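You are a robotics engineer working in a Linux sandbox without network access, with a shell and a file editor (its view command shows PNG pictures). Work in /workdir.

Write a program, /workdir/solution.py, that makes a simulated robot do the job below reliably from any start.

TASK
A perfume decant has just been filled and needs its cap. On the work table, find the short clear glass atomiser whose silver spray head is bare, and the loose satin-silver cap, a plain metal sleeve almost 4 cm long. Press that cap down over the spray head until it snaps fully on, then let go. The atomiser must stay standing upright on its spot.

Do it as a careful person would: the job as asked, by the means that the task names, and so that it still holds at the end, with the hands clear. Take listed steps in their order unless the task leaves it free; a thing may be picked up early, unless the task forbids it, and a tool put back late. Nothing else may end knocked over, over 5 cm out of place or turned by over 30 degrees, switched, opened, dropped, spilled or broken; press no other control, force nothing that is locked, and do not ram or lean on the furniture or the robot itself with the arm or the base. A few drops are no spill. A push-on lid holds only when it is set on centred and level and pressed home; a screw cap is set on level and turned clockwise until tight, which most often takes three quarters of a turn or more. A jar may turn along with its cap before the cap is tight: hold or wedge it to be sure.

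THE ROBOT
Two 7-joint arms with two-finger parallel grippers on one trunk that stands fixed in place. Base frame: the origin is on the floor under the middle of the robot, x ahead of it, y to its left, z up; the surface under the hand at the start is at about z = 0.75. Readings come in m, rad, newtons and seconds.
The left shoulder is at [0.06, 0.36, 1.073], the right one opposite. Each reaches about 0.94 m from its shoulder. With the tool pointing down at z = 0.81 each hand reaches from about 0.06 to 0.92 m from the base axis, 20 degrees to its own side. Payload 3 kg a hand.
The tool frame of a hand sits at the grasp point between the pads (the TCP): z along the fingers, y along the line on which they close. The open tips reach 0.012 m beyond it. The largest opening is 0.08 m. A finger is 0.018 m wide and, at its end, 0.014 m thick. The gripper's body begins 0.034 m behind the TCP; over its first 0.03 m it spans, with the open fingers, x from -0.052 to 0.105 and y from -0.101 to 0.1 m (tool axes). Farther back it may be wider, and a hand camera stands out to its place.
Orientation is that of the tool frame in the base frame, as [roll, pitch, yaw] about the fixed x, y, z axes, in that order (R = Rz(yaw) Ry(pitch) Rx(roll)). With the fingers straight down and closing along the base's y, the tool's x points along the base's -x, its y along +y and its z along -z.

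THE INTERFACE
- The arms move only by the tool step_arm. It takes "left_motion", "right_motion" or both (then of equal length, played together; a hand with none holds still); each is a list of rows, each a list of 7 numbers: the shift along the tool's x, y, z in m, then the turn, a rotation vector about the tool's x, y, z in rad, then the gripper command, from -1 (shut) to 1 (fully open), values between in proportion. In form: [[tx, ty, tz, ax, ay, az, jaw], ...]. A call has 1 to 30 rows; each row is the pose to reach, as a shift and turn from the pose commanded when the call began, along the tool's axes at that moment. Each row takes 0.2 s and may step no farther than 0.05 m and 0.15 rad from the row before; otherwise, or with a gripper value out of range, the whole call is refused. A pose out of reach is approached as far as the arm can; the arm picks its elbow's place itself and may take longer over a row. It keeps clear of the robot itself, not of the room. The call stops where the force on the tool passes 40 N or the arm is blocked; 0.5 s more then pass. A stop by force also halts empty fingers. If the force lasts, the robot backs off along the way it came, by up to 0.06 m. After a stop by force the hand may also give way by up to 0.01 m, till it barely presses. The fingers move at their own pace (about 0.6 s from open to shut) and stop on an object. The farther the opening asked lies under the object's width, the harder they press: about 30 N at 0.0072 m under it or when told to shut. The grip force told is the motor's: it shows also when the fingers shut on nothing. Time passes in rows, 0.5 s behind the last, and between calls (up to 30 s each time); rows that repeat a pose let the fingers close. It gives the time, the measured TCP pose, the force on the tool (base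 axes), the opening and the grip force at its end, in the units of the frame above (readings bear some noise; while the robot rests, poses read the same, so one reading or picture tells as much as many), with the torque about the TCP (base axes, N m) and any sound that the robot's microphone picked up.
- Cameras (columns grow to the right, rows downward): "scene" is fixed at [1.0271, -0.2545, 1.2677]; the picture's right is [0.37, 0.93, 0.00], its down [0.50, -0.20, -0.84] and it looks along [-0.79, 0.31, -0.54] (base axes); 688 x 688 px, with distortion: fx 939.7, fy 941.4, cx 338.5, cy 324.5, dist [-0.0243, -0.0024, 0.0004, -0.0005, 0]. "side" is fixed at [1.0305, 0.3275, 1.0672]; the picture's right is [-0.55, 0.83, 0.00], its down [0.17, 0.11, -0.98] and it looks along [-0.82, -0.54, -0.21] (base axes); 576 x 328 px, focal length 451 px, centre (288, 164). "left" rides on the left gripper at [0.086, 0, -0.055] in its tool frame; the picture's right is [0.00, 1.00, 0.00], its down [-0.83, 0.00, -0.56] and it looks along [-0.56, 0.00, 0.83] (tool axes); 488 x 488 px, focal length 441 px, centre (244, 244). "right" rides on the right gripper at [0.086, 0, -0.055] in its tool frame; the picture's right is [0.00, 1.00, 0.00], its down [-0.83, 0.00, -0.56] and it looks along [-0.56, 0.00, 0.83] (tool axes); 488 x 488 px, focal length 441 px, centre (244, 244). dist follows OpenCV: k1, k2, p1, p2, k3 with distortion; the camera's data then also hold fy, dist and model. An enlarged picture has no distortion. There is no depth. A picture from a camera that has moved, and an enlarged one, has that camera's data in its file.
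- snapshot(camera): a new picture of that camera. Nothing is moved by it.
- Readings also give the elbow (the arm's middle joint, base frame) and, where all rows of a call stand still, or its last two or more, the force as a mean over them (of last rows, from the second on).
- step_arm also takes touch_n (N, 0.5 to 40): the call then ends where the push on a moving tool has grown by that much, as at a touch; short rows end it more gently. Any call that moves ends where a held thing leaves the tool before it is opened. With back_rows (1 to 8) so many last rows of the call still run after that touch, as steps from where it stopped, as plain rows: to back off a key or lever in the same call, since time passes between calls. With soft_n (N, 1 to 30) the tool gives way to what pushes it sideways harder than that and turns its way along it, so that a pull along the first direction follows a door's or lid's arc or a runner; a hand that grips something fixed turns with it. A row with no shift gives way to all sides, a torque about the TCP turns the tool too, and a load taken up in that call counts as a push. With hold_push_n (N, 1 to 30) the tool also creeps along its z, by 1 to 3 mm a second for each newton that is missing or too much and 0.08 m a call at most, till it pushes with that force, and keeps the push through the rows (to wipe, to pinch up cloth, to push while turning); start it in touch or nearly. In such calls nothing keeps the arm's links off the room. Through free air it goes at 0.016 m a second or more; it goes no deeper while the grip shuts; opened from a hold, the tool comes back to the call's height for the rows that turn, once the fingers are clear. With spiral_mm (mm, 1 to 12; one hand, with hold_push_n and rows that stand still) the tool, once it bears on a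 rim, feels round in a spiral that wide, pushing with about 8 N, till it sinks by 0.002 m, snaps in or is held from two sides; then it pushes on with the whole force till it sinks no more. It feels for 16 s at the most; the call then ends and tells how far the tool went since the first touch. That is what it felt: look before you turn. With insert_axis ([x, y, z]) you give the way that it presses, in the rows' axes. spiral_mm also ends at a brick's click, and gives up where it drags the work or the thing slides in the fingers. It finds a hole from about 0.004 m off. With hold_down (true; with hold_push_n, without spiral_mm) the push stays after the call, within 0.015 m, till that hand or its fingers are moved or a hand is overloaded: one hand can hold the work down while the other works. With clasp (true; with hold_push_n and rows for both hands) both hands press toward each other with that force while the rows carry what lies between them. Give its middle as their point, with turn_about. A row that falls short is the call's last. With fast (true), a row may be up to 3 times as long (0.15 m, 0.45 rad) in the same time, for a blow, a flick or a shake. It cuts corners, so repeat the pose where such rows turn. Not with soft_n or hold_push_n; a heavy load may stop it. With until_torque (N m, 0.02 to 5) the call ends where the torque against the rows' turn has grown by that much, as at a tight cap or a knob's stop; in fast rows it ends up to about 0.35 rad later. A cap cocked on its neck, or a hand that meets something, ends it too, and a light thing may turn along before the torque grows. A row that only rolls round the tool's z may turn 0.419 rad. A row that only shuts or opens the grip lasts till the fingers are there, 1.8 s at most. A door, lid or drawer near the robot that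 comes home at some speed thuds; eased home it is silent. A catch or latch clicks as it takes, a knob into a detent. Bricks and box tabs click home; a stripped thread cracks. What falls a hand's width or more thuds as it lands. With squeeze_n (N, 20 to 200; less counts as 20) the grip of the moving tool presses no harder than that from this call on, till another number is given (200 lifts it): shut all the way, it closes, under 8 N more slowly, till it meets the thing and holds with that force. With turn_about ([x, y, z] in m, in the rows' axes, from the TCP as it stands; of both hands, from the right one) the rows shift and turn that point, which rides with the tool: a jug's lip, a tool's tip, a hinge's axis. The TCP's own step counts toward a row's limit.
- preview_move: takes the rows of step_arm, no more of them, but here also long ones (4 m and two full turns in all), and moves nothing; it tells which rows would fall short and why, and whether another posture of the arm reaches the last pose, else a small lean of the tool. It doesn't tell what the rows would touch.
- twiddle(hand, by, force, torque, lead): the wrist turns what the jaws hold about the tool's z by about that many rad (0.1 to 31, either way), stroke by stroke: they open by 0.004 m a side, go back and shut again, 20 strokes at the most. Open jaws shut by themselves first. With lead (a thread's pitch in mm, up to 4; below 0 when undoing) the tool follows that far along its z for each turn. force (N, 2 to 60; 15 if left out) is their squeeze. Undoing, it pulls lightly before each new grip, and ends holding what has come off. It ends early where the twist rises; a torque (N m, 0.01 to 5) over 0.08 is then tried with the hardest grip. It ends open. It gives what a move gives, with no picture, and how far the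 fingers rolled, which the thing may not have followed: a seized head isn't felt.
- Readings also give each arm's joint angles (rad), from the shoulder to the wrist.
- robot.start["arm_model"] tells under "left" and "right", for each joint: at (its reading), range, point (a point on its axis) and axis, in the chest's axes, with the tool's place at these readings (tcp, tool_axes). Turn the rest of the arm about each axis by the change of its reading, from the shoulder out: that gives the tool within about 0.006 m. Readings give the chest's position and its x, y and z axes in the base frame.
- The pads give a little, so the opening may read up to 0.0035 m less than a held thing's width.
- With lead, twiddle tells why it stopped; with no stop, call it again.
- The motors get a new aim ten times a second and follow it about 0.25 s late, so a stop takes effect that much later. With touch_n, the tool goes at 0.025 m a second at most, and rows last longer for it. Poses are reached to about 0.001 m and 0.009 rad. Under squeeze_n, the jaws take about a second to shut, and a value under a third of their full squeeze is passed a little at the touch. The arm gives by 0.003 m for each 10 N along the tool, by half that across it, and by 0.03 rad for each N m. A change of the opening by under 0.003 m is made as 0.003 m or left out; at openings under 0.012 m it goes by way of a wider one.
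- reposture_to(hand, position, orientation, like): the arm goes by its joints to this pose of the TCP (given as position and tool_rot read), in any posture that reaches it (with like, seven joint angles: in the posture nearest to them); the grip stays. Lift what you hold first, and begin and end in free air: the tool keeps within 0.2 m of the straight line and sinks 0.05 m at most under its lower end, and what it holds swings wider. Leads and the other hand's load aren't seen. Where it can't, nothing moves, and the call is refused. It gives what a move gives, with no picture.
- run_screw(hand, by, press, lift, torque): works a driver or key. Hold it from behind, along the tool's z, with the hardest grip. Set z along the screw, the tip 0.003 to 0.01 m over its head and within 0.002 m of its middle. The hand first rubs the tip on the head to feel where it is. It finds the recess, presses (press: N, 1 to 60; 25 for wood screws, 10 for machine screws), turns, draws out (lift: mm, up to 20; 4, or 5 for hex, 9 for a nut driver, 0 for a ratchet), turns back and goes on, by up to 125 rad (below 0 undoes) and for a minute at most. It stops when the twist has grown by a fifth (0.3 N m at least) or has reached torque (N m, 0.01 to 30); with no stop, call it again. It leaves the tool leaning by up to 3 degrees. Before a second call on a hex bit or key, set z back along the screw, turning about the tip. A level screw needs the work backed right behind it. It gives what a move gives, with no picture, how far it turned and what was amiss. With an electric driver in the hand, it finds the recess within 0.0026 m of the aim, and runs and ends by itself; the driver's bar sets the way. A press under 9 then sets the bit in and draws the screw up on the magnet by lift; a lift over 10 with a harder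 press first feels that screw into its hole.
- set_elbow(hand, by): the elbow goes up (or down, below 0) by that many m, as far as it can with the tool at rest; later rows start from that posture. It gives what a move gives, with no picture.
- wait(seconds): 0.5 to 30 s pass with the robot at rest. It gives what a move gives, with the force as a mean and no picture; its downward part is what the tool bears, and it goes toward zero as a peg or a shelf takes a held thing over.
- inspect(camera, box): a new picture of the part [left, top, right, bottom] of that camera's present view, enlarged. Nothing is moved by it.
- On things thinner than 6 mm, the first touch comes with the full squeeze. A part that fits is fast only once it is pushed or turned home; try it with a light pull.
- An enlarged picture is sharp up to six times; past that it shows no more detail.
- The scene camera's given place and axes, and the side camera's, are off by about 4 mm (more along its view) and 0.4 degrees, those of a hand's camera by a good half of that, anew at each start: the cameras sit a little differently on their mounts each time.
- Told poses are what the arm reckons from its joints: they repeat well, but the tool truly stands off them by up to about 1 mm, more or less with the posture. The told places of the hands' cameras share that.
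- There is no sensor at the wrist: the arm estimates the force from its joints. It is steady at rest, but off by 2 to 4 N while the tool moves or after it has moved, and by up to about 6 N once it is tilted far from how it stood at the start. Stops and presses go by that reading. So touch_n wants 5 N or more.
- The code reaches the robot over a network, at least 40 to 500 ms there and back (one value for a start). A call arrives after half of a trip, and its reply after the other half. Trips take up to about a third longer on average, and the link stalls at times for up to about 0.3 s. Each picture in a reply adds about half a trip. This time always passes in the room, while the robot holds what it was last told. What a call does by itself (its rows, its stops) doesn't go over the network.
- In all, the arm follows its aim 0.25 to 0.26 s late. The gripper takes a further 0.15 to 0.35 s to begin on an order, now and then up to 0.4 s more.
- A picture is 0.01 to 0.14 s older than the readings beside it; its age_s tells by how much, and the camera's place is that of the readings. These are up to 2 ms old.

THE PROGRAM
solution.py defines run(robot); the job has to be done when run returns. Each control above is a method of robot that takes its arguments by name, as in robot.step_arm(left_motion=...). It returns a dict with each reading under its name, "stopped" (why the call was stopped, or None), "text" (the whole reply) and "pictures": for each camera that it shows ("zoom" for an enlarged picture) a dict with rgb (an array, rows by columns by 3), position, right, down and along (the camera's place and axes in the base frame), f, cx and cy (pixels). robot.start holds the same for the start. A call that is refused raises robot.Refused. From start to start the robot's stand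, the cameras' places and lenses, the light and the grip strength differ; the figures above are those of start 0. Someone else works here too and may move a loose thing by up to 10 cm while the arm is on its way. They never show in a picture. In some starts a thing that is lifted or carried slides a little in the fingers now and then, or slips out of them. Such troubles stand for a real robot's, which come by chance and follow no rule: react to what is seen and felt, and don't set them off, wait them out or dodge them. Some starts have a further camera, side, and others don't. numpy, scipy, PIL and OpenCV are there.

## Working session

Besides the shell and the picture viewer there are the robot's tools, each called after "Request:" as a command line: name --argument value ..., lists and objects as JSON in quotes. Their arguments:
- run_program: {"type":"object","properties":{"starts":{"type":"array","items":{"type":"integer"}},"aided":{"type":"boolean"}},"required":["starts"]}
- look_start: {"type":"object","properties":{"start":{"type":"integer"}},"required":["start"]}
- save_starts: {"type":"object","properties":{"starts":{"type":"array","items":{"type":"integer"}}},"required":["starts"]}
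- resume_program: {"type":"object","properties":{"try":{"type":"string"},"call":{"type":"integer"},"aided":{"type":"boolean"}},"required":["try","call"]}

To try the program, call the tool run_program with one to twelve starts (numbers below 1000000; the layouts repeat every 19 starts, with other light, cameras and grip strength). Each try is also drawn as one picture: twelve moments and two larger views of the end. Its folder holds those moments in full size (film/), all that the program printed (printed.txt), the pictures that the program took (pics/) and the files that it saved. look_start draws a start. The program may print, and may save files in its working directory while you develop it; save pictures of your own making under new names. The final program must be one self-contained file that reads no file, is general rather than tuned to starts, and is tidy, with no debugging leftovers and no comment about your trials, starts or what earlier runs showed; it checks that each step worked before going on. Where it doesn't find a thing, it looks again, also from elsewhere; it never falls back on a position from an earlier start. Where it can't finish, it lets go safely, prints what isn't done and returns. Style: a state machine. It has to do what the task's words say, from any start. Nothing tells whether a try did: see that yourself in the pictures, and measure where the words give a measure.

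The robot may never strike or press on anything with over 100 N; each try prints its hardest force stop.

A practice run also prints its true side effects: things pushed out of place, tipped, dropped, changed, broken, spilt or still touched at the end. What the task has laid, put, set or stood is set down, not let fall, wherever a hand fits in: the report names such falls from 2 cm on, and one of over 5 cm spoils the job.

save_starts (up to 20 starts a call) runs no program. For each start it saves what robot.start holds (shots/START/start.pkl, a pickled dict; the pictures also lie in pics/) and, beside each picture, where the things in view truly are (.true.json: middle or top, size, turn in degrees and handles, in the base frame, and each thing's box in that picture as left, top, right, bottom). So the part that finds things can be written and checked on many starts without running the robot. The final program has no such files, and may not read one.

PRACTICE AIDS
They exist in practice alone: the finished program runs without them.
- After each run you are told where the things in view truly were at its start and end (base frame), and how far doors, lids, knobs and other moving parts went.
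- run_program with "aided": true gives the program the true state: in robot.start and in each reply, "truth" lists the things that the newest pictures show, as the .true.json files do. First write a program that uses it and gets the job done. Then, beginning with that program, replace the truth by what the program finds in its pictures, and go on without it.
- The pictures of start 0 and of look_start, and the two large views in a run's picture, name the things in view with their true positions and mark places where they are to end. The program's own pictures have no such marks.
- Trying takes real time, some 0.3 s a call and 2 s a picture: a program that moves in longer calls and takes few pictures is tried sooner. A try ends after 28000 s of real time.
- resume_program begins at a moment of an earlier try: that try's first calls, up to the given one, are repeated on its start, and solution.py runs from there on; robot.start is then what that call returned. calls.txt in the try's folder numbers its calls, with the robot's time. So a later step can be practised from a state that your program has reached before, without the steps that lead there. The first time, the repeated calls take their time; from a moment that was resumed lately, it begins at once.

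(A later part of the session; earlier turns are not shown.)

View /tmp/m_scene.png

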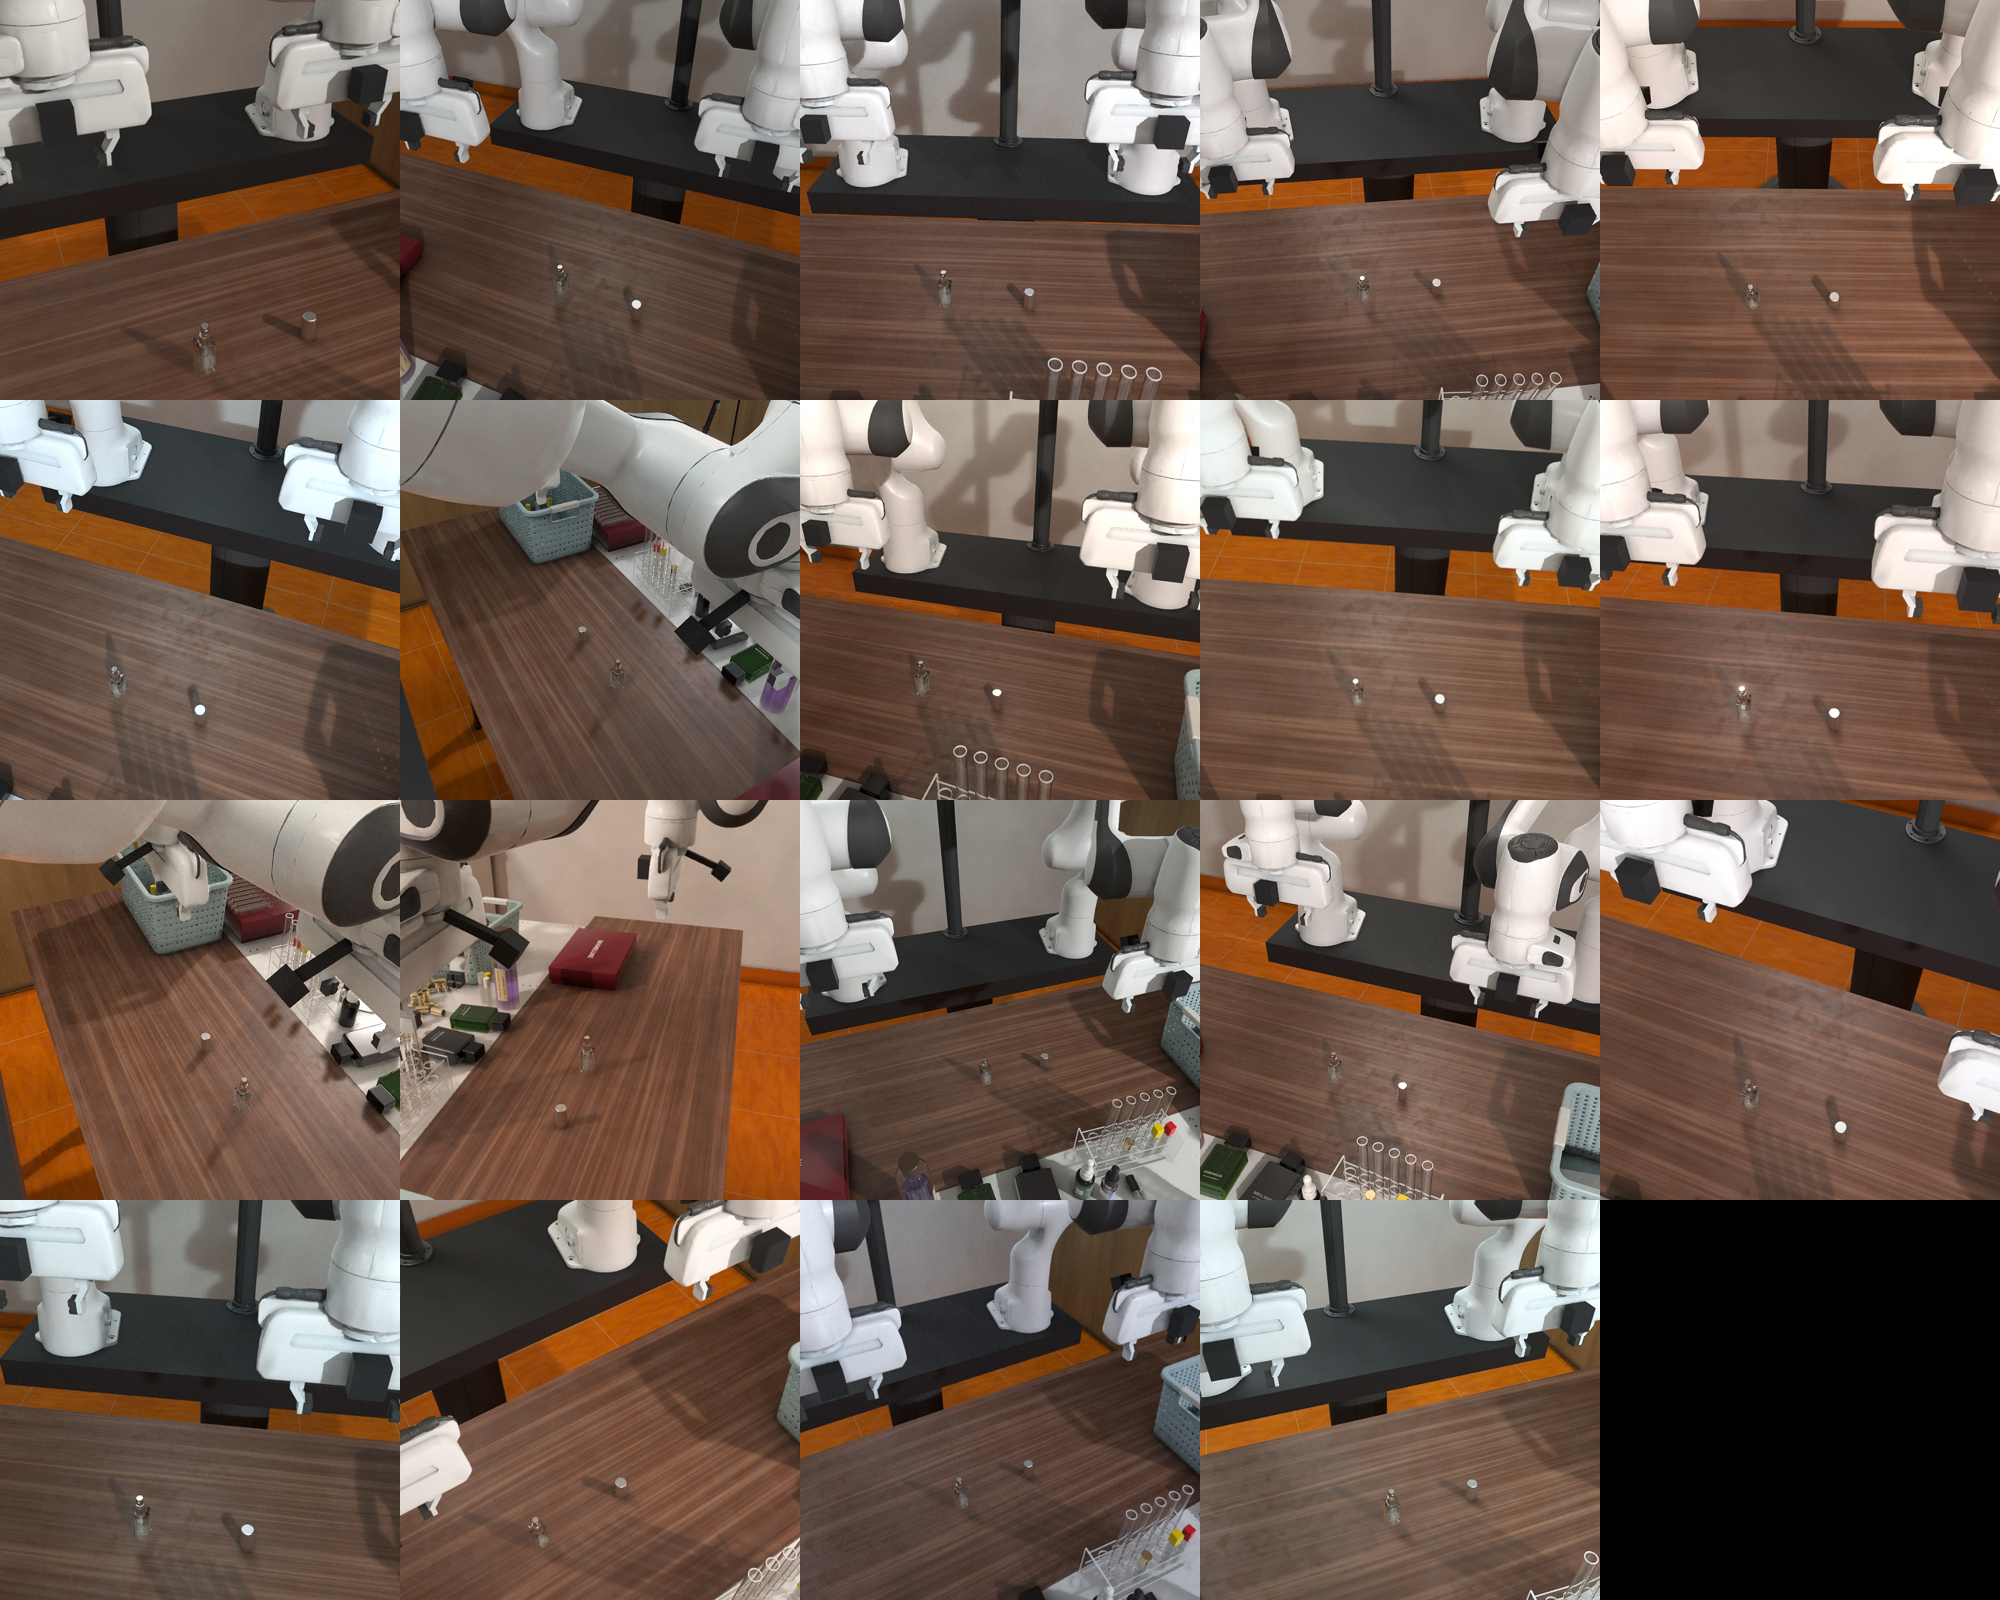

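View /tmp/m_right.png

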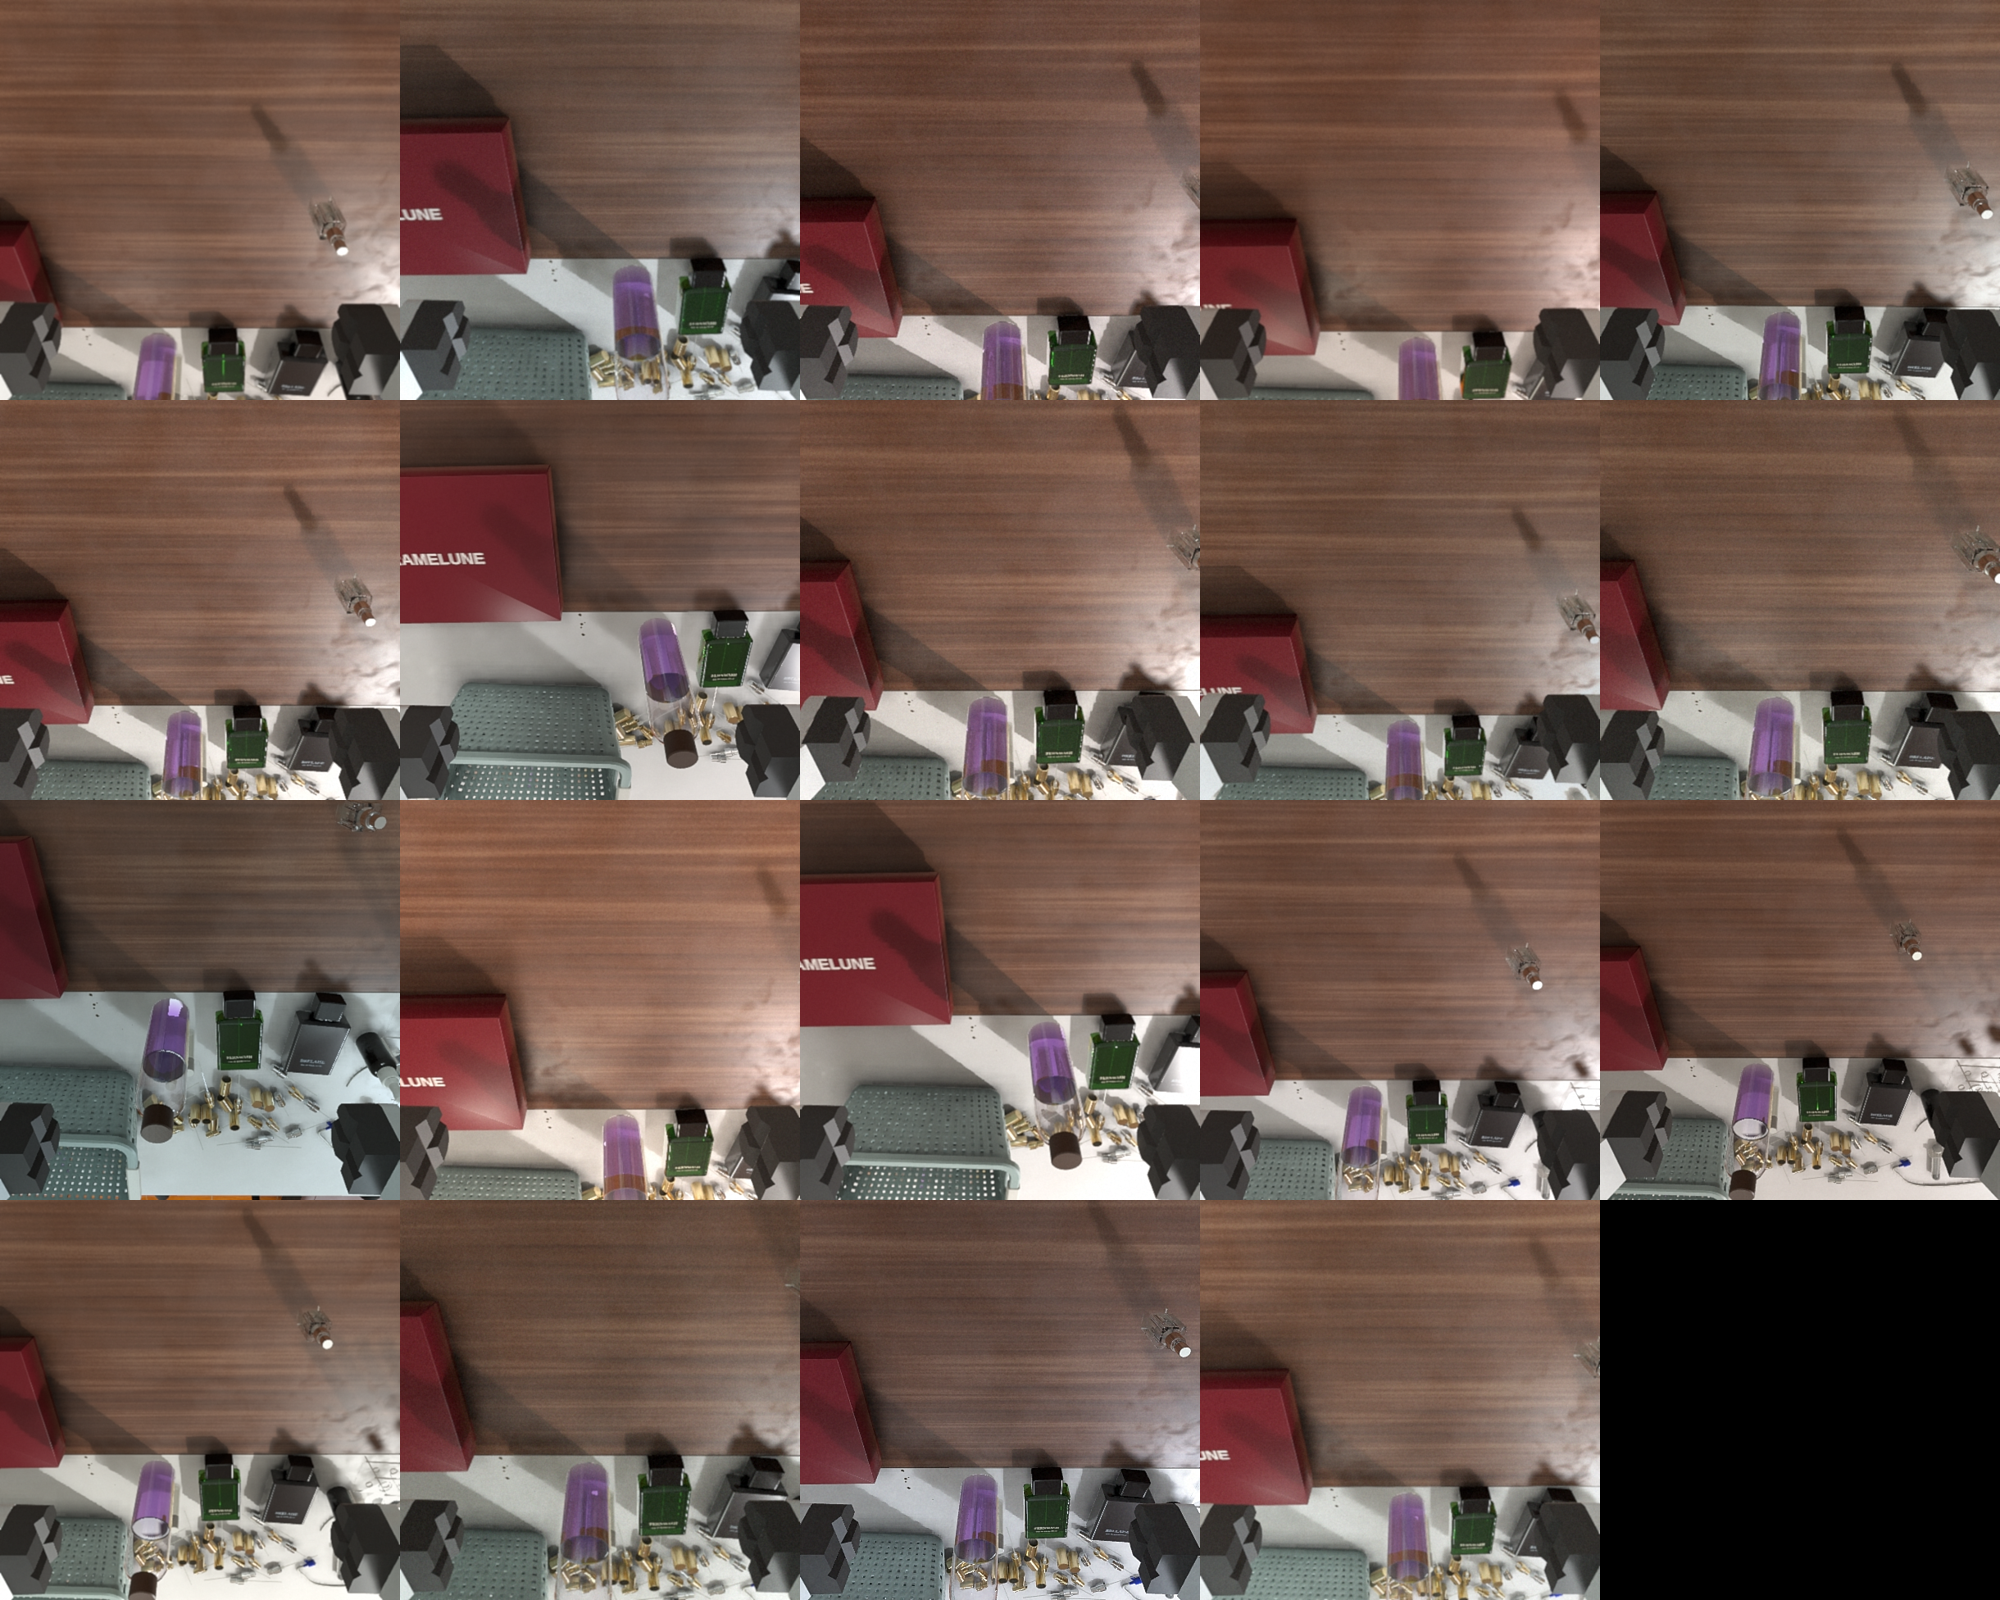

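```bash
mkdir -p /workdir/dev && cd /workdir && cat > dev/base.py <<'EOF'
import numpy as np, cv2, pickle
from scipy.spatial.transform import Rotation as Rot

def down(yaw=0.0, pitch=0.0):
    return Rot.from_euler('z', yaw).as_matrix() @ Rot.from_euler('y', pitch).as_matrix() @ np.diag([-1., 1., -1.])

class Arm:
    def __init__(s, robot, side):
        s.robot, s.side, s.last, s.jaw = robot, side, robot.start, 1.0
    @property
    def p(s): return np.array(s.last[s.side + '_position'])
    @property
    def R(s): return Rot.from_euler('xyz', s.last[s.side + '_tool_rot']).as_matrix()
    @property
    def F(s): return np.array(s.last[s.side + '_ft_force'])
    def move(s, p=None, R=None, jaw=None, step=0.03, hold=0, **kw):
        p0, R0 = s.p, s.R
        p = p0 if p is None else np.array(p, float)
        R = R0 if R is None else R
        if jaw is not None: s.jaw = jaw
        d = R0.T @ (p - p0); rv = Rot.from_matrix(R0.T @ R).as_rotvec()
        n = int(max(1, np.ceil(np.linalg.norm(d) / step), np.ceil(np.linalg.norm(rv) / 0.13)))
        rows = [[*(d * k / n), *(rv * k / n), s.jaw] for k in range(1, n + 1)]
        rows += [rows[-1]] * hold
        rows = [[float(v) for v in r] for r in rows]
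        s.last = s.robot.step_arm(**{s.side + '_motion': rows}, **kw)
        return s.last

def proj(pic, P):
    d = np.asarray(P, float) - pic['position']
    z = d @ pic['along']
    return np.stack([pic['cx'] + pic['f'] * (d @ pic['right']) / z, pic['cy'] + pic.get('fy', pic['f']) * (d @ pic['down']) / z], -1)

def thing(r, name):
    for t in r.get('truth', []):
        if name in t['name']: return t
EOF
cat dev/base.py > solution.py; cat >> solution.py <<'EOF'

def run(robot):
    print(robot.start['truth'])
    cap = np.array(thing(robot.start, 'overcap')['centre']); bot = np.array(thing(robot.start, 'perfume atomiser')['centre'])
    L = Arm(robot, 'left'); Rr = Arm(robot, 'right')
    Rr.move([0.45, -0.38, 1.0], down())
    print(Rr.last['text']); print(Rr.last['pictures'].keys())
    def zoom(P, half):
        pic = L.last['pictures']['left']
        u, v = proj(pic, P)
        r = robot.inspect(camera='left', box=[int(u - half), int(v - half), int(u + half), int(v + half)])
        z = r['pictures']['zoom']
        print(r['text']); print({k: (v if k != 'rgb' else v.shape) for k, v in z.items()})
    L.move([bot[0], bot[1], 0.87], down())
    print(L.last['text'])
    zoom([bot[0], bot[1], 0.795], 90)
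    zoom([bot[0], bot[1], 0.81], 45)
    L.move([bot[0]-0.03, bot[1], 0.87], down(0, -0.5))
    print(L.last['text'])
    zoom([bot[0], bot[1], 0.795], 130)
    zoom([bot[0], bot[1], 0.81], 60)
    L.move([cap[0], cap[1], 0.87], down())
    L.move([cap[0], cap[1], 0.82], down())
    print(L.last['text'])
    zoom(cap, 70)
    L.move([cap[0], cap[1], 0.778], down(), step=0.01)
    print(L.last['text'])
    L.move(jaw=-1, squeeze_n=30)
    print(L.last['text'])
    zoom(cap, 100)
    L.move([cap[0], cap[1], 0.865], down())
    print(L.last['text'])
    L.move([bot[0], bot[1], 0.865], down())
    print(L.last['text'])
    L.move([bot[0], bot[1], 0.858], down())
    print(L.last['text'], L.last['truth'])
    zoom([bot[0], bot[1], 0.828], 90)
    for k in range(16):
        L.move([bot[0], bot[1], 0.858 - 0.003 * (k + 1)], down(), step=0.001, hold=2, touch_n=25)
        print(k, L.p, L.F, L.last['stopped'], [l for l in L.last['text'].split('\n') if 'sound' in l.lower()], [(t['name'], t['centre'], t.get('tilt'), t.get('now')) for t in L.last['truth'] if 'overcap' in t['name'] or 'atomiser' in t['name']])
        if L.last['stopped']: break
    print(L.last['text'])
    L.move(jaw=1)
    L.move(L.p + [0, 0, 0.05])
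    zoom([bot[0], bot[1], 0.80], 90)
EOF
```

```text
(no output)
```

Request:
run_program --starts '[0]' --aided true

```text
start 0: the program crashed; ended at 5 s after 2 calls; force stops 0; side effects: none; picture: runs/002_start0/film.png
truly, at the start (base frame, m): spray pump middle [0.62, -0.09, 0.787], turned 90.0 degrees; short silver-capped atomiser button middle [0.62, -0.09, 0.817], slid to -0.0 (shut 0.0, open 0.003); long satin overcap middle [0.62, 0.05, 0.768], turned 90.0 degrees; short silver-capped perfume atomiser middle [0.62, -0.09, 0.777], turned 90.0 degrees; test tube middle [0.85, 0.117, 0.832], turned 90.0 degrees; test tube middle [0.848, 0.092, 0.832], turned 90.0 degrees; test tube middle [0.852, 0.142, 0.832], turned 90.0 degrees; test tube middle [0.846, 0.067, 0.832], turned 90.0 degrees; test tube middle [0.853, 0.167, 0.832], turned 90.0 degrees; toner bottle middle [0.851, -0.264, 0.835], turned 178.0 degrees; flacon cap middle [0.829, -0.179, 0.764], turned 93.0 degrees; test tube rack middle [0.863, 0.104, 0.786], turned 86.0 degrees; red-capped sample vial middle [0.882, 0.165, 0.796], turned 98.0 degrees; lettered box lid middle [0.722, -0.504, 0.778], turned 91.0 degrees; sample cap middle [0.883, -0.239, 0.815], turned 90.0 degrees; flacon cap middle [0.833, -0.071, 0.764], turned 84.0 degrees
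truly, at the end (base frame, m): spray pump middle [0.62, -0.09, 0.787], turned 90.0 degrees; short silver-capped atomiser button middle [0.62, -0.09, 0.817], slid to -0.0 (shut 0.0, open 0.003); short silver-capped perfume atomiser middle [0.62, -0.09, 0.777], turned 90.0 degrees; long satin overcap middle [0.62, 0.05, 0.768], turned 90.0 degrees; flacon cap middle [0.829, -0.179, 0.764], turned 93.0 degrees; test tube middle [0.846, 0.067, 0.832], turned 90.0 degrees; toner bottle middle [0.851, -0.264, 0.835], turned 178.0 degrees; black perfume flacon middle [0.886, -0.077, 0.764], turned 84.0 degrees; test tube middle [0.848, 0.092, 0.832], turned 90.0 degrees; green perfume flacon middle [0.881, -0.176, 0.764], turned 93.0 degrees; dropper bottle middle [0.897, 0.0, 0.785], turned 125.0 degrees; test tube middle [0.85, 0.117, 0.832], turned 90.0 degrees; test tube rack middle [0.863, 0.104, 0.786], turned 86.0 degrees; test tube middle [0.852, 0.142, 0.832], turned 90.0 degrees; dropper bottle middle [0.916, 0.035, 0.783], turned 120.0 degrees; silver button middle [0.943, -0.121, 0.756], slid to -0.0 (shut 0.0, open 0.003)
truly, parts that move: short silver-capped atomiser button slides from 0 (shut) to 3 (open) mm: -0 at the start, -0 to -0 on the way, -0 at the end; silver button slides from 0 (shut) to 3 (open) mm: -0 at the start, -0 to -0 on the way, -0 at the end
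0.16, 0.033], 'yaw': 91.0, 'tilt': 0, 'foot_top_z': [0.762, 0.795]}, {'name': 'sample cap', 'centre': [0.883, -0.239, 0.815], 'size': [0.013, 0.013, 0.02], 'yaw': 90.0, 'tilt': 0, 'foot_top_z': [0.805, 0.825]}, {'name': 'flacon cap', 'centre': [0.833, -0.071, 0.764], 'size': [0.033, 0.023, 0.029], 'yaw': 84.0, 'tilt': 90, 'foot_top_z': [0.753, 0.776]}]
time: 2.0
left_position: [0.5161, 0.1288, 0.9896]
left_tool_rot: [-3.142, 0.0, 3.142]
left_ft_force: [0.1, 0.1, 0.1]
left_wrist_torque: [0.05, 0.02, 0.08]
left_gripper_width: 0.08
left_gripper_force: 0.1
left_joint angles: [0.361, -0.005, 0.108, 2.299, 0.0, 0.848, 0.469]
left_elbow: [0.1319, 0.3229, 1.3891]
right_position: [0.4493, -0.3799, 1.0004]
right_tool_rot: [3.14, -0.002, -3.14]
right_ft_force: [-0.9, 2.0, 0.6]
right_wrist_torque: [-0.32, 0.13, -0.04]
right_gripper_width: 0.08
right_gripper_force: 0.1
right_joint angles: [0.061, -0.387, -0.115, 2.67, -0.054, 0.859, -0.012]
right_elbow: [0.0171, -0.372, 1.3971]
right joints allow a turn about the tool's z of: [2.967, -4.363]
chest position: [-0.0001, 0.0002, 1.0732]
chest axes: [[1.0, -0.0001, -0.0001], [0.0001, 1.0, -0.0001], [0.0001, 0.0001, 1.0]]
dict_keys([])
time: 4.9
left_position: [0.6202, -0.0908, 0.8701]
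left_tool_rot: [3.138, -0.002, 3.142]
left_ft_force: [0.0, 2.0, -1.4]
left_wrist_torque: [-0.16, -0.03, 0.01]
left_gripper_width: 0.08
left_gripper_force: 0.0
left_joint angles: [0.569, 0.763, 0.14, 1.468, -0.124, 0.923, 0.745]
left_elbow: [0.288, 0.2011, 1.245]
right_position: [0.4496, -0.3796, 1.0003]
right_tool_rot: [3.141, -0.002, -3.141]
right_ft_force: [-0.3, 1.5, -0.2]
right_wrist_torque: [-0.29, 0.16, -0.08]
right_gripper_width: 0.08
right_gripper_force: 0.0
right_joint angles: [0.059, -0.386, -0.112, 2.669, -0.056, 0.859, -0.007]
right_elbow: [0.0181, -0.3719, 1.397]
left joints allow a turn about the tool's z of: [4.712, -1.745]
chest position: [-0.0003, 0.0002, 1.0732]
chest axes: [[1.0, 0.0, 0.0001], [0.0, 1.0, -0.0001], [-0.0001, 0.0001, 1.0]]
Traceback (most recent call last):
  File "solution.py", line 52, in run
    zoom([bot[0], bot[1], 0.795], 90)
    ~~~~^^^^^^^^^^^^^^^^^^^^^^^^^^^^^
  File "solution.py", line 45, in zoom
    pic = L.last['pictures']['left']
          ~~~~~~~~~~~~~~~~~~^^^^^^^^
KeyError: 'left'
```

```bash
cd /workdir && python3 - <<'EOF'
s=open('solution.py').read()
s=s.replace("pic = L.last['pictures']['left']","pic = robot.snapshot(camera='left')['pictures']['left']")
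s=s.replace("print(L.last['text'], L.last['truth'])","print(L.last['text'], L.last.get('truth'))")
s=s.replace("for t in L.last['truth'] if","for t in L.last.get('truth',[]) if")
s=s.replace("    print(robot.start['truth'])\n","")
open('solution.py','w').write(s)
EOF
```

```text
(no output)
```

Request:
run_program --starts '[0]' --aided true

```text
start 0: the program crashed; ended at 20 s after 19 calls; force stops 0; side effects: decant work overcap is still touched; picture: runs/003_start0/film.png
truly, at the start (base frame, m): spray pump middle [0.62, -0.09, 0.787], turned 90.0 degrees; short silver-capped atomiser button middle [0.62, -0.09, 0.817], slid to -0.0 (shut 0.0, open 0.003); long satin overcap middle [0.62, 0.05, 0.768], turned 90.0 degrees; short silver-capped perfume atomiser middle [0.62, -0.09, 0.777], turned 90.0 degrees; test tube middle [0.85, 0.117, 0.832], turned 90.0 degrees; test tube middle [0.848, 0.092, 0.832], turned 90.0 degrees; test tube middle [0.852, 0.142, 0.832], turned 90.0 degrees; test tube middle [0.846, 0.067, 0.832], turned 90.0 degrees; test tube middle [0.853, 0.167, 0.832], turned 90.0 degrees; toner bottle middle [0.851, -0.264, 0.835], turned 178.0 degrees; flacon cap middle [0.829, -0.179, 0.764], turned 93.0 degrees; test tube rack middle [0.863, 0.104, 0.786], turned 86.0 degrees; red-capped sample vial middle [0.882, 0.165, 0.796], turned 98.0 degrees; lettered box lid middle [0.722, -0.504, 0.778], turned 91.0 degrees; sample cap middle [0.883, -0.239, 0.815], turned 90.0 degrees; flacon cap middle [0.833, -0.071, 0.764], turned 84.0 degrees
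truly, at the end (base frame, m): spray pump middle [0.62, -0.09, 0.787], turned 90.0 degrees; long satin overcap middle [0.62, 0.049, 0.768], turned 90.0 degrees; short silver-capped perfume atomiser middle [0.62, -0.09, 0.777], turned 90.0 degrees; short silver-capped atomiser button middle [0.62, -0.09, 0.817], slid to -0.0 (shut 0.0, open 0.003); test tube middle [0.846, 0.067, 0.832], turned 90.0 degrees; test tube middle [0.848, 0.092, 0.832], turned 90.0 degrees; test tube middle [0.85, 0.117, 0.832], turned 90.0 degrees; black perfume flacon middle [0.886, -0.077, 0.764], turned 84.0 degrees; flacon cap middle [0.829, -0.179, 0.764], turned 93.0 degrees; green perfume flacon middle [0.881, -0.176, 0.764], turned 93.0 degrees; silver button middle [0.943, -0.121, 0.756], slid to -0.0 (shut 0.0, open 0.003); lettered box lid middle [0.722, -0.504, 0.778], turned 91.0 degrees; flat gift box middle [0.722, -0.504, 0.77], turned 91.0 degrees; toner bottle middle [0.851, -0.264, 0.835], turned 178.0 degrees; large storage basket middle [0.726, 0.482, 0.83], turned 89.0 degrees
truly, parts that move: short silver-capped atomiser button slides from 0 (shut) to 3 (open) mm: -0 at the start, -0 to -0 on the way, -0 at the end; silver button slides from 0 (shut) to 3 (open) mm: -0 at the start, -0 to -0 on the way, -0 at the end
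[ 0.5652,  0.0011, -0.8249]), 'f': 1538.0, 'cx': 251.0, 'cy': 129.0, 'age_s': 0.042, 'rgb': (488, 488, 3)}
time: 17.0
left_position: [0.6198, 0.0491, 0.7781]
left_tool_rot: [3.142, 0.004, -3.14]
left_ft_force: [-0.1, 0.6, -0.9]
left_wrist_torque: [-0.07, -0.07, 0.13]
left_gripper_width: 0.08
left_gripper_force: 0.1
left_joint angles: [0.407, 0.717, 0.103, 1.834, -0.124, 0.592, 0.588]
left_elbow: [0.3041, 0.2459, 1.257]
right_position: [0.4495, -0.38, 1.0003]
right_tool_rot: [-3.142, -0.001, -3.142]
right_ft_force: [-0.9, 0.0, 0.6]
right_wrist_torque: [-0.12, 0.06, -0.04]
right_gripper_width: 0.08
right_gripper_force: 0.0
right_joint angles: [0.059, -0.386, -0.113, 2.669, -0.056, 0.859, -0.009]
right_elbow: [0.018, -0.372, 1.3971]
left joints allow a turn about the tool's z of: [4.712, -2.094]
chest position: [-0.0003, 0.0001, 1.0732]
chest axes: [[1.0, 0.0, 0.0001], [0.0, 1.0, 0.0], [-0.0001, 0.0, 1.0]]
time: 18.9
left_position: [0.6198, 0.0493, 0.7781]
left_tool_rot: [3.142, 0.004, -3.14]
left_ft_force: [0.1, 0.6, -1.0]
left_mean force: [0.05, 0.53, -1.0]
left_wrist_torque: [-0.1, -0.05, 0.11]
left_gripper_width: 0.0164
left_gripper_force: 30.1
left_joint angles: [0.407, 0.717, 0.103, 1.836, -0.124, 0.592, 0.588]
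left_elbow: [0.3041, 0.2459, 1.257]
right_position: [0.4495, -0.38, 1.0003]
right_tool_rot: [-3.142, -0.001, -3.142]
right_ft_force: [-0.8, 0.0, 0.6]
right_mean force: [-0.77, 0.0, 0.52]
right_wrist_torque: [-0.12, 0.07, -0.05]
right_gripper_width: 0.08
right_gripper_force: 0.1
right_joint angles: [0.059, -0.386, -0.113, 2.669, -0.056, 0.859, -0.009]
right_elbow: [0.018, -0.372, 1.3971]
left joints allow a turn about the tool's z of: [4.712, -2.094]
chest position: [-0.0002, 0.0001, 1.0732]
chest axes: [[1.0, 0.0, 0.0], [0.0, 1.0, 0.0], [0.0, 0.0, 1.0]]
Traceback (most recent call last):
  File "solution.py", line 65, in run
    zoom(cap, 100)
    ~~~~^^^^^^^^^^
  File "solution.py", line 46, in zoom
    r = robot.inspect(camera='left', box=[int(u - half), int(v - half), int(u + half), int(v + half)])
Refused: 489 is not a number from 0 to 488
```

```bash
cd /workdir && ls runs/003_start0 runs/003_start0/pics; cat runs/003_start0/calls.txt | cut -c1-150; grep -A1 -n "position': array" runs/003_start0/printed.txt | head; cat > dev/mont.py <<'EOF'
import sys
from PIL import Image, ImageDraw
def mont(files, out, cols=4, size=488, label=True):
    rows=(len(files)+cols-1)//cols
    W=Image.new('RGB',(cols*size,rows*size))
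    for i,f in enumerate(files):
        im=Image.open(f).convert('RGB'); im.thumbnail((size,size)) if max(im.size)>size else None
        if label: ImageDraw.Draw(im).text((3,3),'/'.join(f.split('/')[-3:]),fill=(255,255,0))
        W.paste(im,(i%cols*size,i//cols*size))
    W.save(out)
if __name__=='__main__':
    mont(sys.argv[4:],sys.argv[1],int(sys.argv[2]),int(sys.argv[3]))
EOF
python3 dev/mont.py /tmp/a.png 3 488 $(ls runs/003_start0/pics/*zoom*.png) $(ls runs/003_start0/pics/*left.png | tail -1)
```

```text
runs/003_start0:
calls.txt
film
film.png
pics
printed.txt
solution.py

runs/003_start0/pics:
000_left.json
000_left.png
000_right.json
000_right.png
000_scene.json
000_scene.png
000_side.json
000_side.png
003_left.json
003_left.png
005_zoom.json
005_zoom.png
006_left.json
006_left.png
007_zoom.json
007_zoom.png
009_left.json
009_left.png
010_zoom.json
010_zoom.png
011_left.json
011_left.png
012_zoom.json
012_zoom.png
016_left.json
016_left.png
017_zoom.json
017_zoom.png
021_left.json
021_left.png
1 2.0 s step_arm
2 4.8 s step_arm
3 5.2 s snapshot
4 5.8 s inspect
5 6.3 s snapshot
6 6.8 s inspect
7 8.7 s step_arm
8 9.1 s snapshot
9 9.6 s inspect
10 10.1 s snapshot
11 10.6 s inspect
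12 12.8 s step_arm
13 14.1 s step_arm
14 14.4 s snapshot
15 14.9 s inspect
16 17.0 s step_arm
17 18.9 s step_arm
18 19.2 s snapshot
43:{'position': array([ 0.5345, -0.0905,  0.9253]), 'right': array([1.e-04, 1.e+00, 8.e-04]), 'down': array([ 8.267e-01, -5.000e-04,  5.626e-01]), 'along': array([ 5.626e-01,  8.000e-04, -8.267e-01]), 'f': 1196.2, 'cx': 241.3, 'cy': 265.7, 'age_s': 0.053, 'rgb': (488, 488, 3)}
44-5.42 times; it has an f, cx and cy of its own
45:{'position': array([ 0.5345, -0.0905,  0.9253]), 'right': array([1.e-04, 1.e+00, 9.e-04]), 'down': array([ 8.268e-01, -6.000e-04,  5.626e-01]), 'along': array([ 5.626e-01,  8.000e-04, -8.268e-01]), 'f': 2392.5, 'cx': 238.6, 'cy': 151.8, 'age_s': 0.031, 'rgb': (488, 488, 3)}
46-time: 8.7
--
67:{'position': array([ 0.4891, -0.0894,  0.8777]), 'right': array([ 6.0e-04,  1.0e+00, -4.7e-03]), 'down': array([0.4551, 0.004 , 0.8904]), 'along': array([ 0.8904, -0.0026, -0.4551]), 'f': 828.2, 'cx': 245.9, 'cy': 321.0, 'age_s': 0.034, 'rgb': (488, 488, 3)}
68-4.07 times; it has an f, cx and cy of its own
69:{'position': array([ 0.4891, -0.0894,  0.8777]), 'right': array([ 7.0e-04,  1.0e+00, -4.8e-03]), 'down': array([0.4551, 0.004 , 0.8904]), 'along': array([ 0.8904, -0.0027, -0.4551]), 'f': 1794.3, 'cx': 248.1, 'cy': 256.2, 'age_s': 0.025, 'rgb': (488, 488, 3)}
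70-time: 14.1
--
```

View /tmp/a.png

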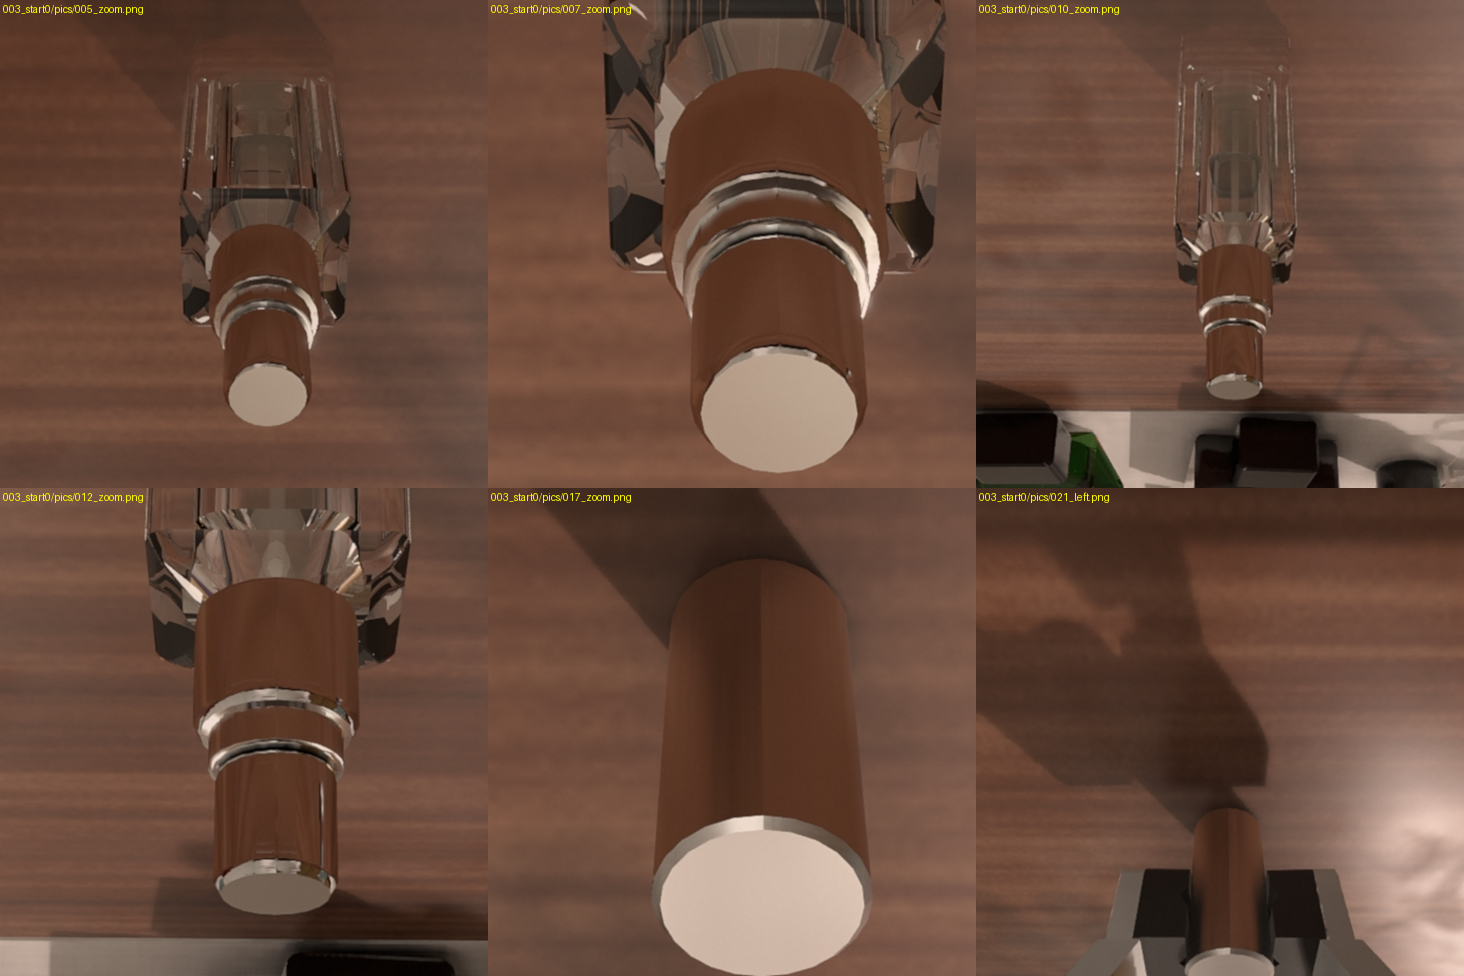

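```bash
cd /workdir && cat dev/base.py > solution.py; cat >> solution.py <<'EOF'

def run(robot):
    cap = np.array(thing(robot.start, 'overcap')['centre']); bot = np.array(thing(robot.start, 'perfume atomiser')['centre'])
    L = Arm(robot, 'left'); Rr = Arm(robot, 'right')
    Rr.move([0.45, -0.38, 1.0], down())
    def zoom(P, half):
        r = robot.snapshot(camera='left')
        pic = r['pictures']['left']
        print([(t['name'], t['centre'], t.get('tilt'), t.get('now'), t.get('foot_top_z')) for t in r.get('truth', []) if 'overcap' in t['name'] or 'atomiser' in t['name']])
        u, v = np.clip(proj(pic, P), half, 488 - half)
        r = robot.inspect(camera='left', box=[int(u - half), int(v - half), int(u + half), int(v + half)])
    def short():
        return [l for l in L.last['text'].split('\n') if not l.startswith(('right', 'chest', 'left_joint', 'left_elbow', 'left joints'))]
    L.move([cap[0], cap[1], 0.87], down())
    L.move([cap[0], cap[1], 0.80], down())
    L.move([cap[0], cap[1], 0.780], down(), step=0.01)
    L.move(jaw=-1, squeeze_n=60)
    print(short())
    zoom(cap, 100)
    L.move([cap[0], cap[1], 0.865], down())
    L.move([bot[0], bot[1], 0.865], down())
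    L.move([bot[0], bot[1], 0.858], down())
    print(short())
    zoom([bot[0], bot[1], 0.828], 90)
    for k in range(20):
        L.move([bot[0], bot[1], 0.858 - 0.002 * (k + 1)], down(), step=0.001, hold=2, touch_n=35)
        print(k, short())
        if k in (2, 6, 10, 14): zoom([bot[0], bot[1], 0.81], 90)
        if L.last['stopped']: break
    zoom([bot[0], bot[1], 0.80], 90)
    L.move(jaw=1)
    L.move(L.p + [0, 0, 0.05])
    zoom([bot[0], bot[1], 0.80], 90)
EOF
```

```text
(no output)
```

Request:
run_program --starts '[0]' --aided true

```text
start 0: the program ran to its end; ended at 65 s after 46 calls; force stops 1, the hardest at 42 N; side effects: none; picture: runs/004_start0/film.png
truly, at the start (base frame, m): spray pump middle [0.62, -0.09, 0.787], turned 90.0 degrees; short silver-capped atomiser button middle [0.62, -0.09, 0.817], slid to -0.0 (shut 0.0, open 0.003); long satin overcap middle [0.62, 0.05, 0.768], turned 90.0 degrees; short silver-capped perfume atomiser middle [0.62, -0.09, 0.777], turned 90.0 degrees; test tube middle [0.85, 0.117, 0.832], turned 90.0 degrees; test tube middle [0.848, 0.092, 0.832], turned 90.0 degrees; test tube middle [0.852, 0.142, 0.832], turned 90.0 degrees; test tube middle [0.846, 0.067, 0.832], turned 90.0 degrees; test tube middle [0.853, 0.167, 0.832], turned 90.0 degrees; toner bottle middle [0.851, -0.264, 0.835], turned 178.0 degrees; flacon cap middle [0.829, -0.179, 0.764], turned 93.0 degrees; test tube rack middle [0.863, 0.104, 0.786], turned 86.0 degrees; red-capped sample vial middle [0.882, 0.165, 0.796], turned 98.0 degrees; lettered box lid middle [0.722, -0.504, 0.778], turned 91.0 degrees; sample cap middle [0.883, -0.239, 0.815], turned 90.0 degrees; flacon cap middle [0.833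, -0.071, 0.764], turned 84.0 degrees
truly, at the end (base frame, m): spray pump middle [0.623, -0.092, 0.787], turned 90.0 degrees; long satin overcap middle [0.623, -0.092, 0.816], turned 90.0 degrees; short silver-capped atomiser button middle [0.623, -0.092, 0.817], slid to -0.0 (shut 0.0, open 0.003); short silver-capped perfume atomiser middle [0.623, -0.092, 0.777], turned 90.0 degrees; flacon cap middle [0.833, -0.071, 0.764], turned 84.0 degrees; flacon cap middle [0.829, -0.179, 0.764], turned 93.0 degrees; test tube middle [0.846, 0.067, 0.832], turned 90.0 degrees; toner bottle middle [0.851, -0.264, 0.835], turned 178.0 degrees; black perfume flacon middle [0.886, -0.077, 0.764], turned 84.0 degrees; test tube middle [0.848, 0.092, 0.832], turned 90.0 degrees; green perfume flacon middle [0.881, -0.176, 0.764], turned 93.0 degrees; dropper bottle middle [0.897, 0.0, 0.785], turned 125.0 degrees; test tube middle [0.85, 0.117, 0.832], turned 90.0 degrees; test tube rack middle [0.863, 0.104, 0.786], turned 86.0 degrees; silver button middle [0.943, -0.121, 0.756], slid to -0.0 (shut 0.0, open 0.003); lettered box lid middle [0.722, -0.504, 0.778], turned 91.0 degrees
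truly, parts that move: short silver-capped atomiser button slides from 0 (shut) to 3 (open) mm: -0 at the start, -0 to -0 on the way, -0 at the end; silver button slides from 0 (shut) to 3 (open) mm: -0 at the start, -0 to -0 on the way, -0 at the end
.14, 0.002, 3.141]', 'left_ft_force: [-0.5, 0.4, 1.9]', 'left_mean force: [-0.59, 0.43, 1.55]', 'left_wrist_torque: [0.06, -0.21, 0.09]', 'left_gripper_width: 0.0163', 'left_gripper_force: 30.0']
[('long satin overcap', [0.62, -0.09, 0.817], 0, None, [0.799, 0.835]), ('short silver-capped atomiser button', [0.62, -0.09, 0.817], None, -0.0, None), ('short silver-capped perfume atomiser', [0.62, -0.09, 0.777], 0, None, [0.75, 0.805])]
15 ['time: 48.9', 'left_position: [0.6203, -0.0906, 0.8288]', 'left_tool_rot: [3.14, -0.005, 3.141]', 'left_ft_force: [-1.2, 1.8, 6.5]', 'left_mean force: [-1.44, 1.86, 6.58]', 'left_wrist_torque: [-0.11, -0.05, 0.08]', 'left_gripper_width: 0.0163', 'left_gripper_force: 29.7']
16 ['time: 51.2', 'left_position: [0.6214, -0.0905, 0.8285]', 'left_tool_rot: [-3.136, 0.001, -3.141]', 'left_ft_force: [-1.7, 1.4, 13.4]', 'left_mean force: [-1.9, 1.54, 13.69]', 'left_wrist_torque: [-0.06, 0.06, 0.03]', 'left_gripper_width: 0.0163', 'left_gripper_force: 30.3']
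17 ['time: 53.9', 'left_position: [0.6212, -0.0908, 0.8275]', 'left_tool_rot: [3.14, 0.007, 3.142]', 'left_ft_force: [-0.5, 1.5, 22.4]', 'left_mean force: [-0.71, 1.56, 22.61]', 'left_wrist_torque: [0.08, 0.15, 0.06]', 'left_gripper_width: 0.0163', 'left_gripper_force: 30.2', 'heard: snap']
18 ['time: 56.8', 'left_position: [0.6215, -0.0913, 0.8274]', 'left_tool_rot: [-3.14, 0.009, 3.142]', 'left_ft_force: [-0.3, 2.4, 31.6]', 'left_mean force: [-0.41, 2.53, 31.71]', 'left_wrist_torque: [0.14, 0.03, 0.03]', 'left_gripper_width: 0.0163', 'left_gripper_force: 29.7']
19 ['time: 58.9', 'left_position: [0.6228, -0.092, 0.8278]', 'left_tool_rot: [-3.135, 0.005, -3.141]', 'left_ft_force: [0.2, 0.8, 2.9]', 'left_wrist_torque: [0.13, -0.04, -0.02]', 'left_gripper_width: 0.0163', 'left_gripper_force: 30.0', 'stops so far: 1, the hardest at 42 N', 'stopped in row 7 (left hand): the force on the tool passed its limit at 42 N (the readings are from after the stop); the commanded pose is now the measured one']
[('long satin overcap', [0.623, -0.092, 0.816], 0, None, [0.797, 0.834]), ('short silver-capped atomiser button', [0.623, -0.092, 0.817], None, -0.0, None), ('short silver-capped perfume atomiser', [0.623, -0.092, 0.777], 0, None, [0.75, 0.805])]
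[('long satin overcap', [0.623, -0.092, 0.816], 0, None, [0.798, 0.834]), ('short silver-capped atomiser button', [0.623, -0.092, 0.817], None, -0.0, None), ('short silver-capped perfume atomiser', [0.623, -0.092, 0.777], 0, None, [0.75, 0.805])]
```

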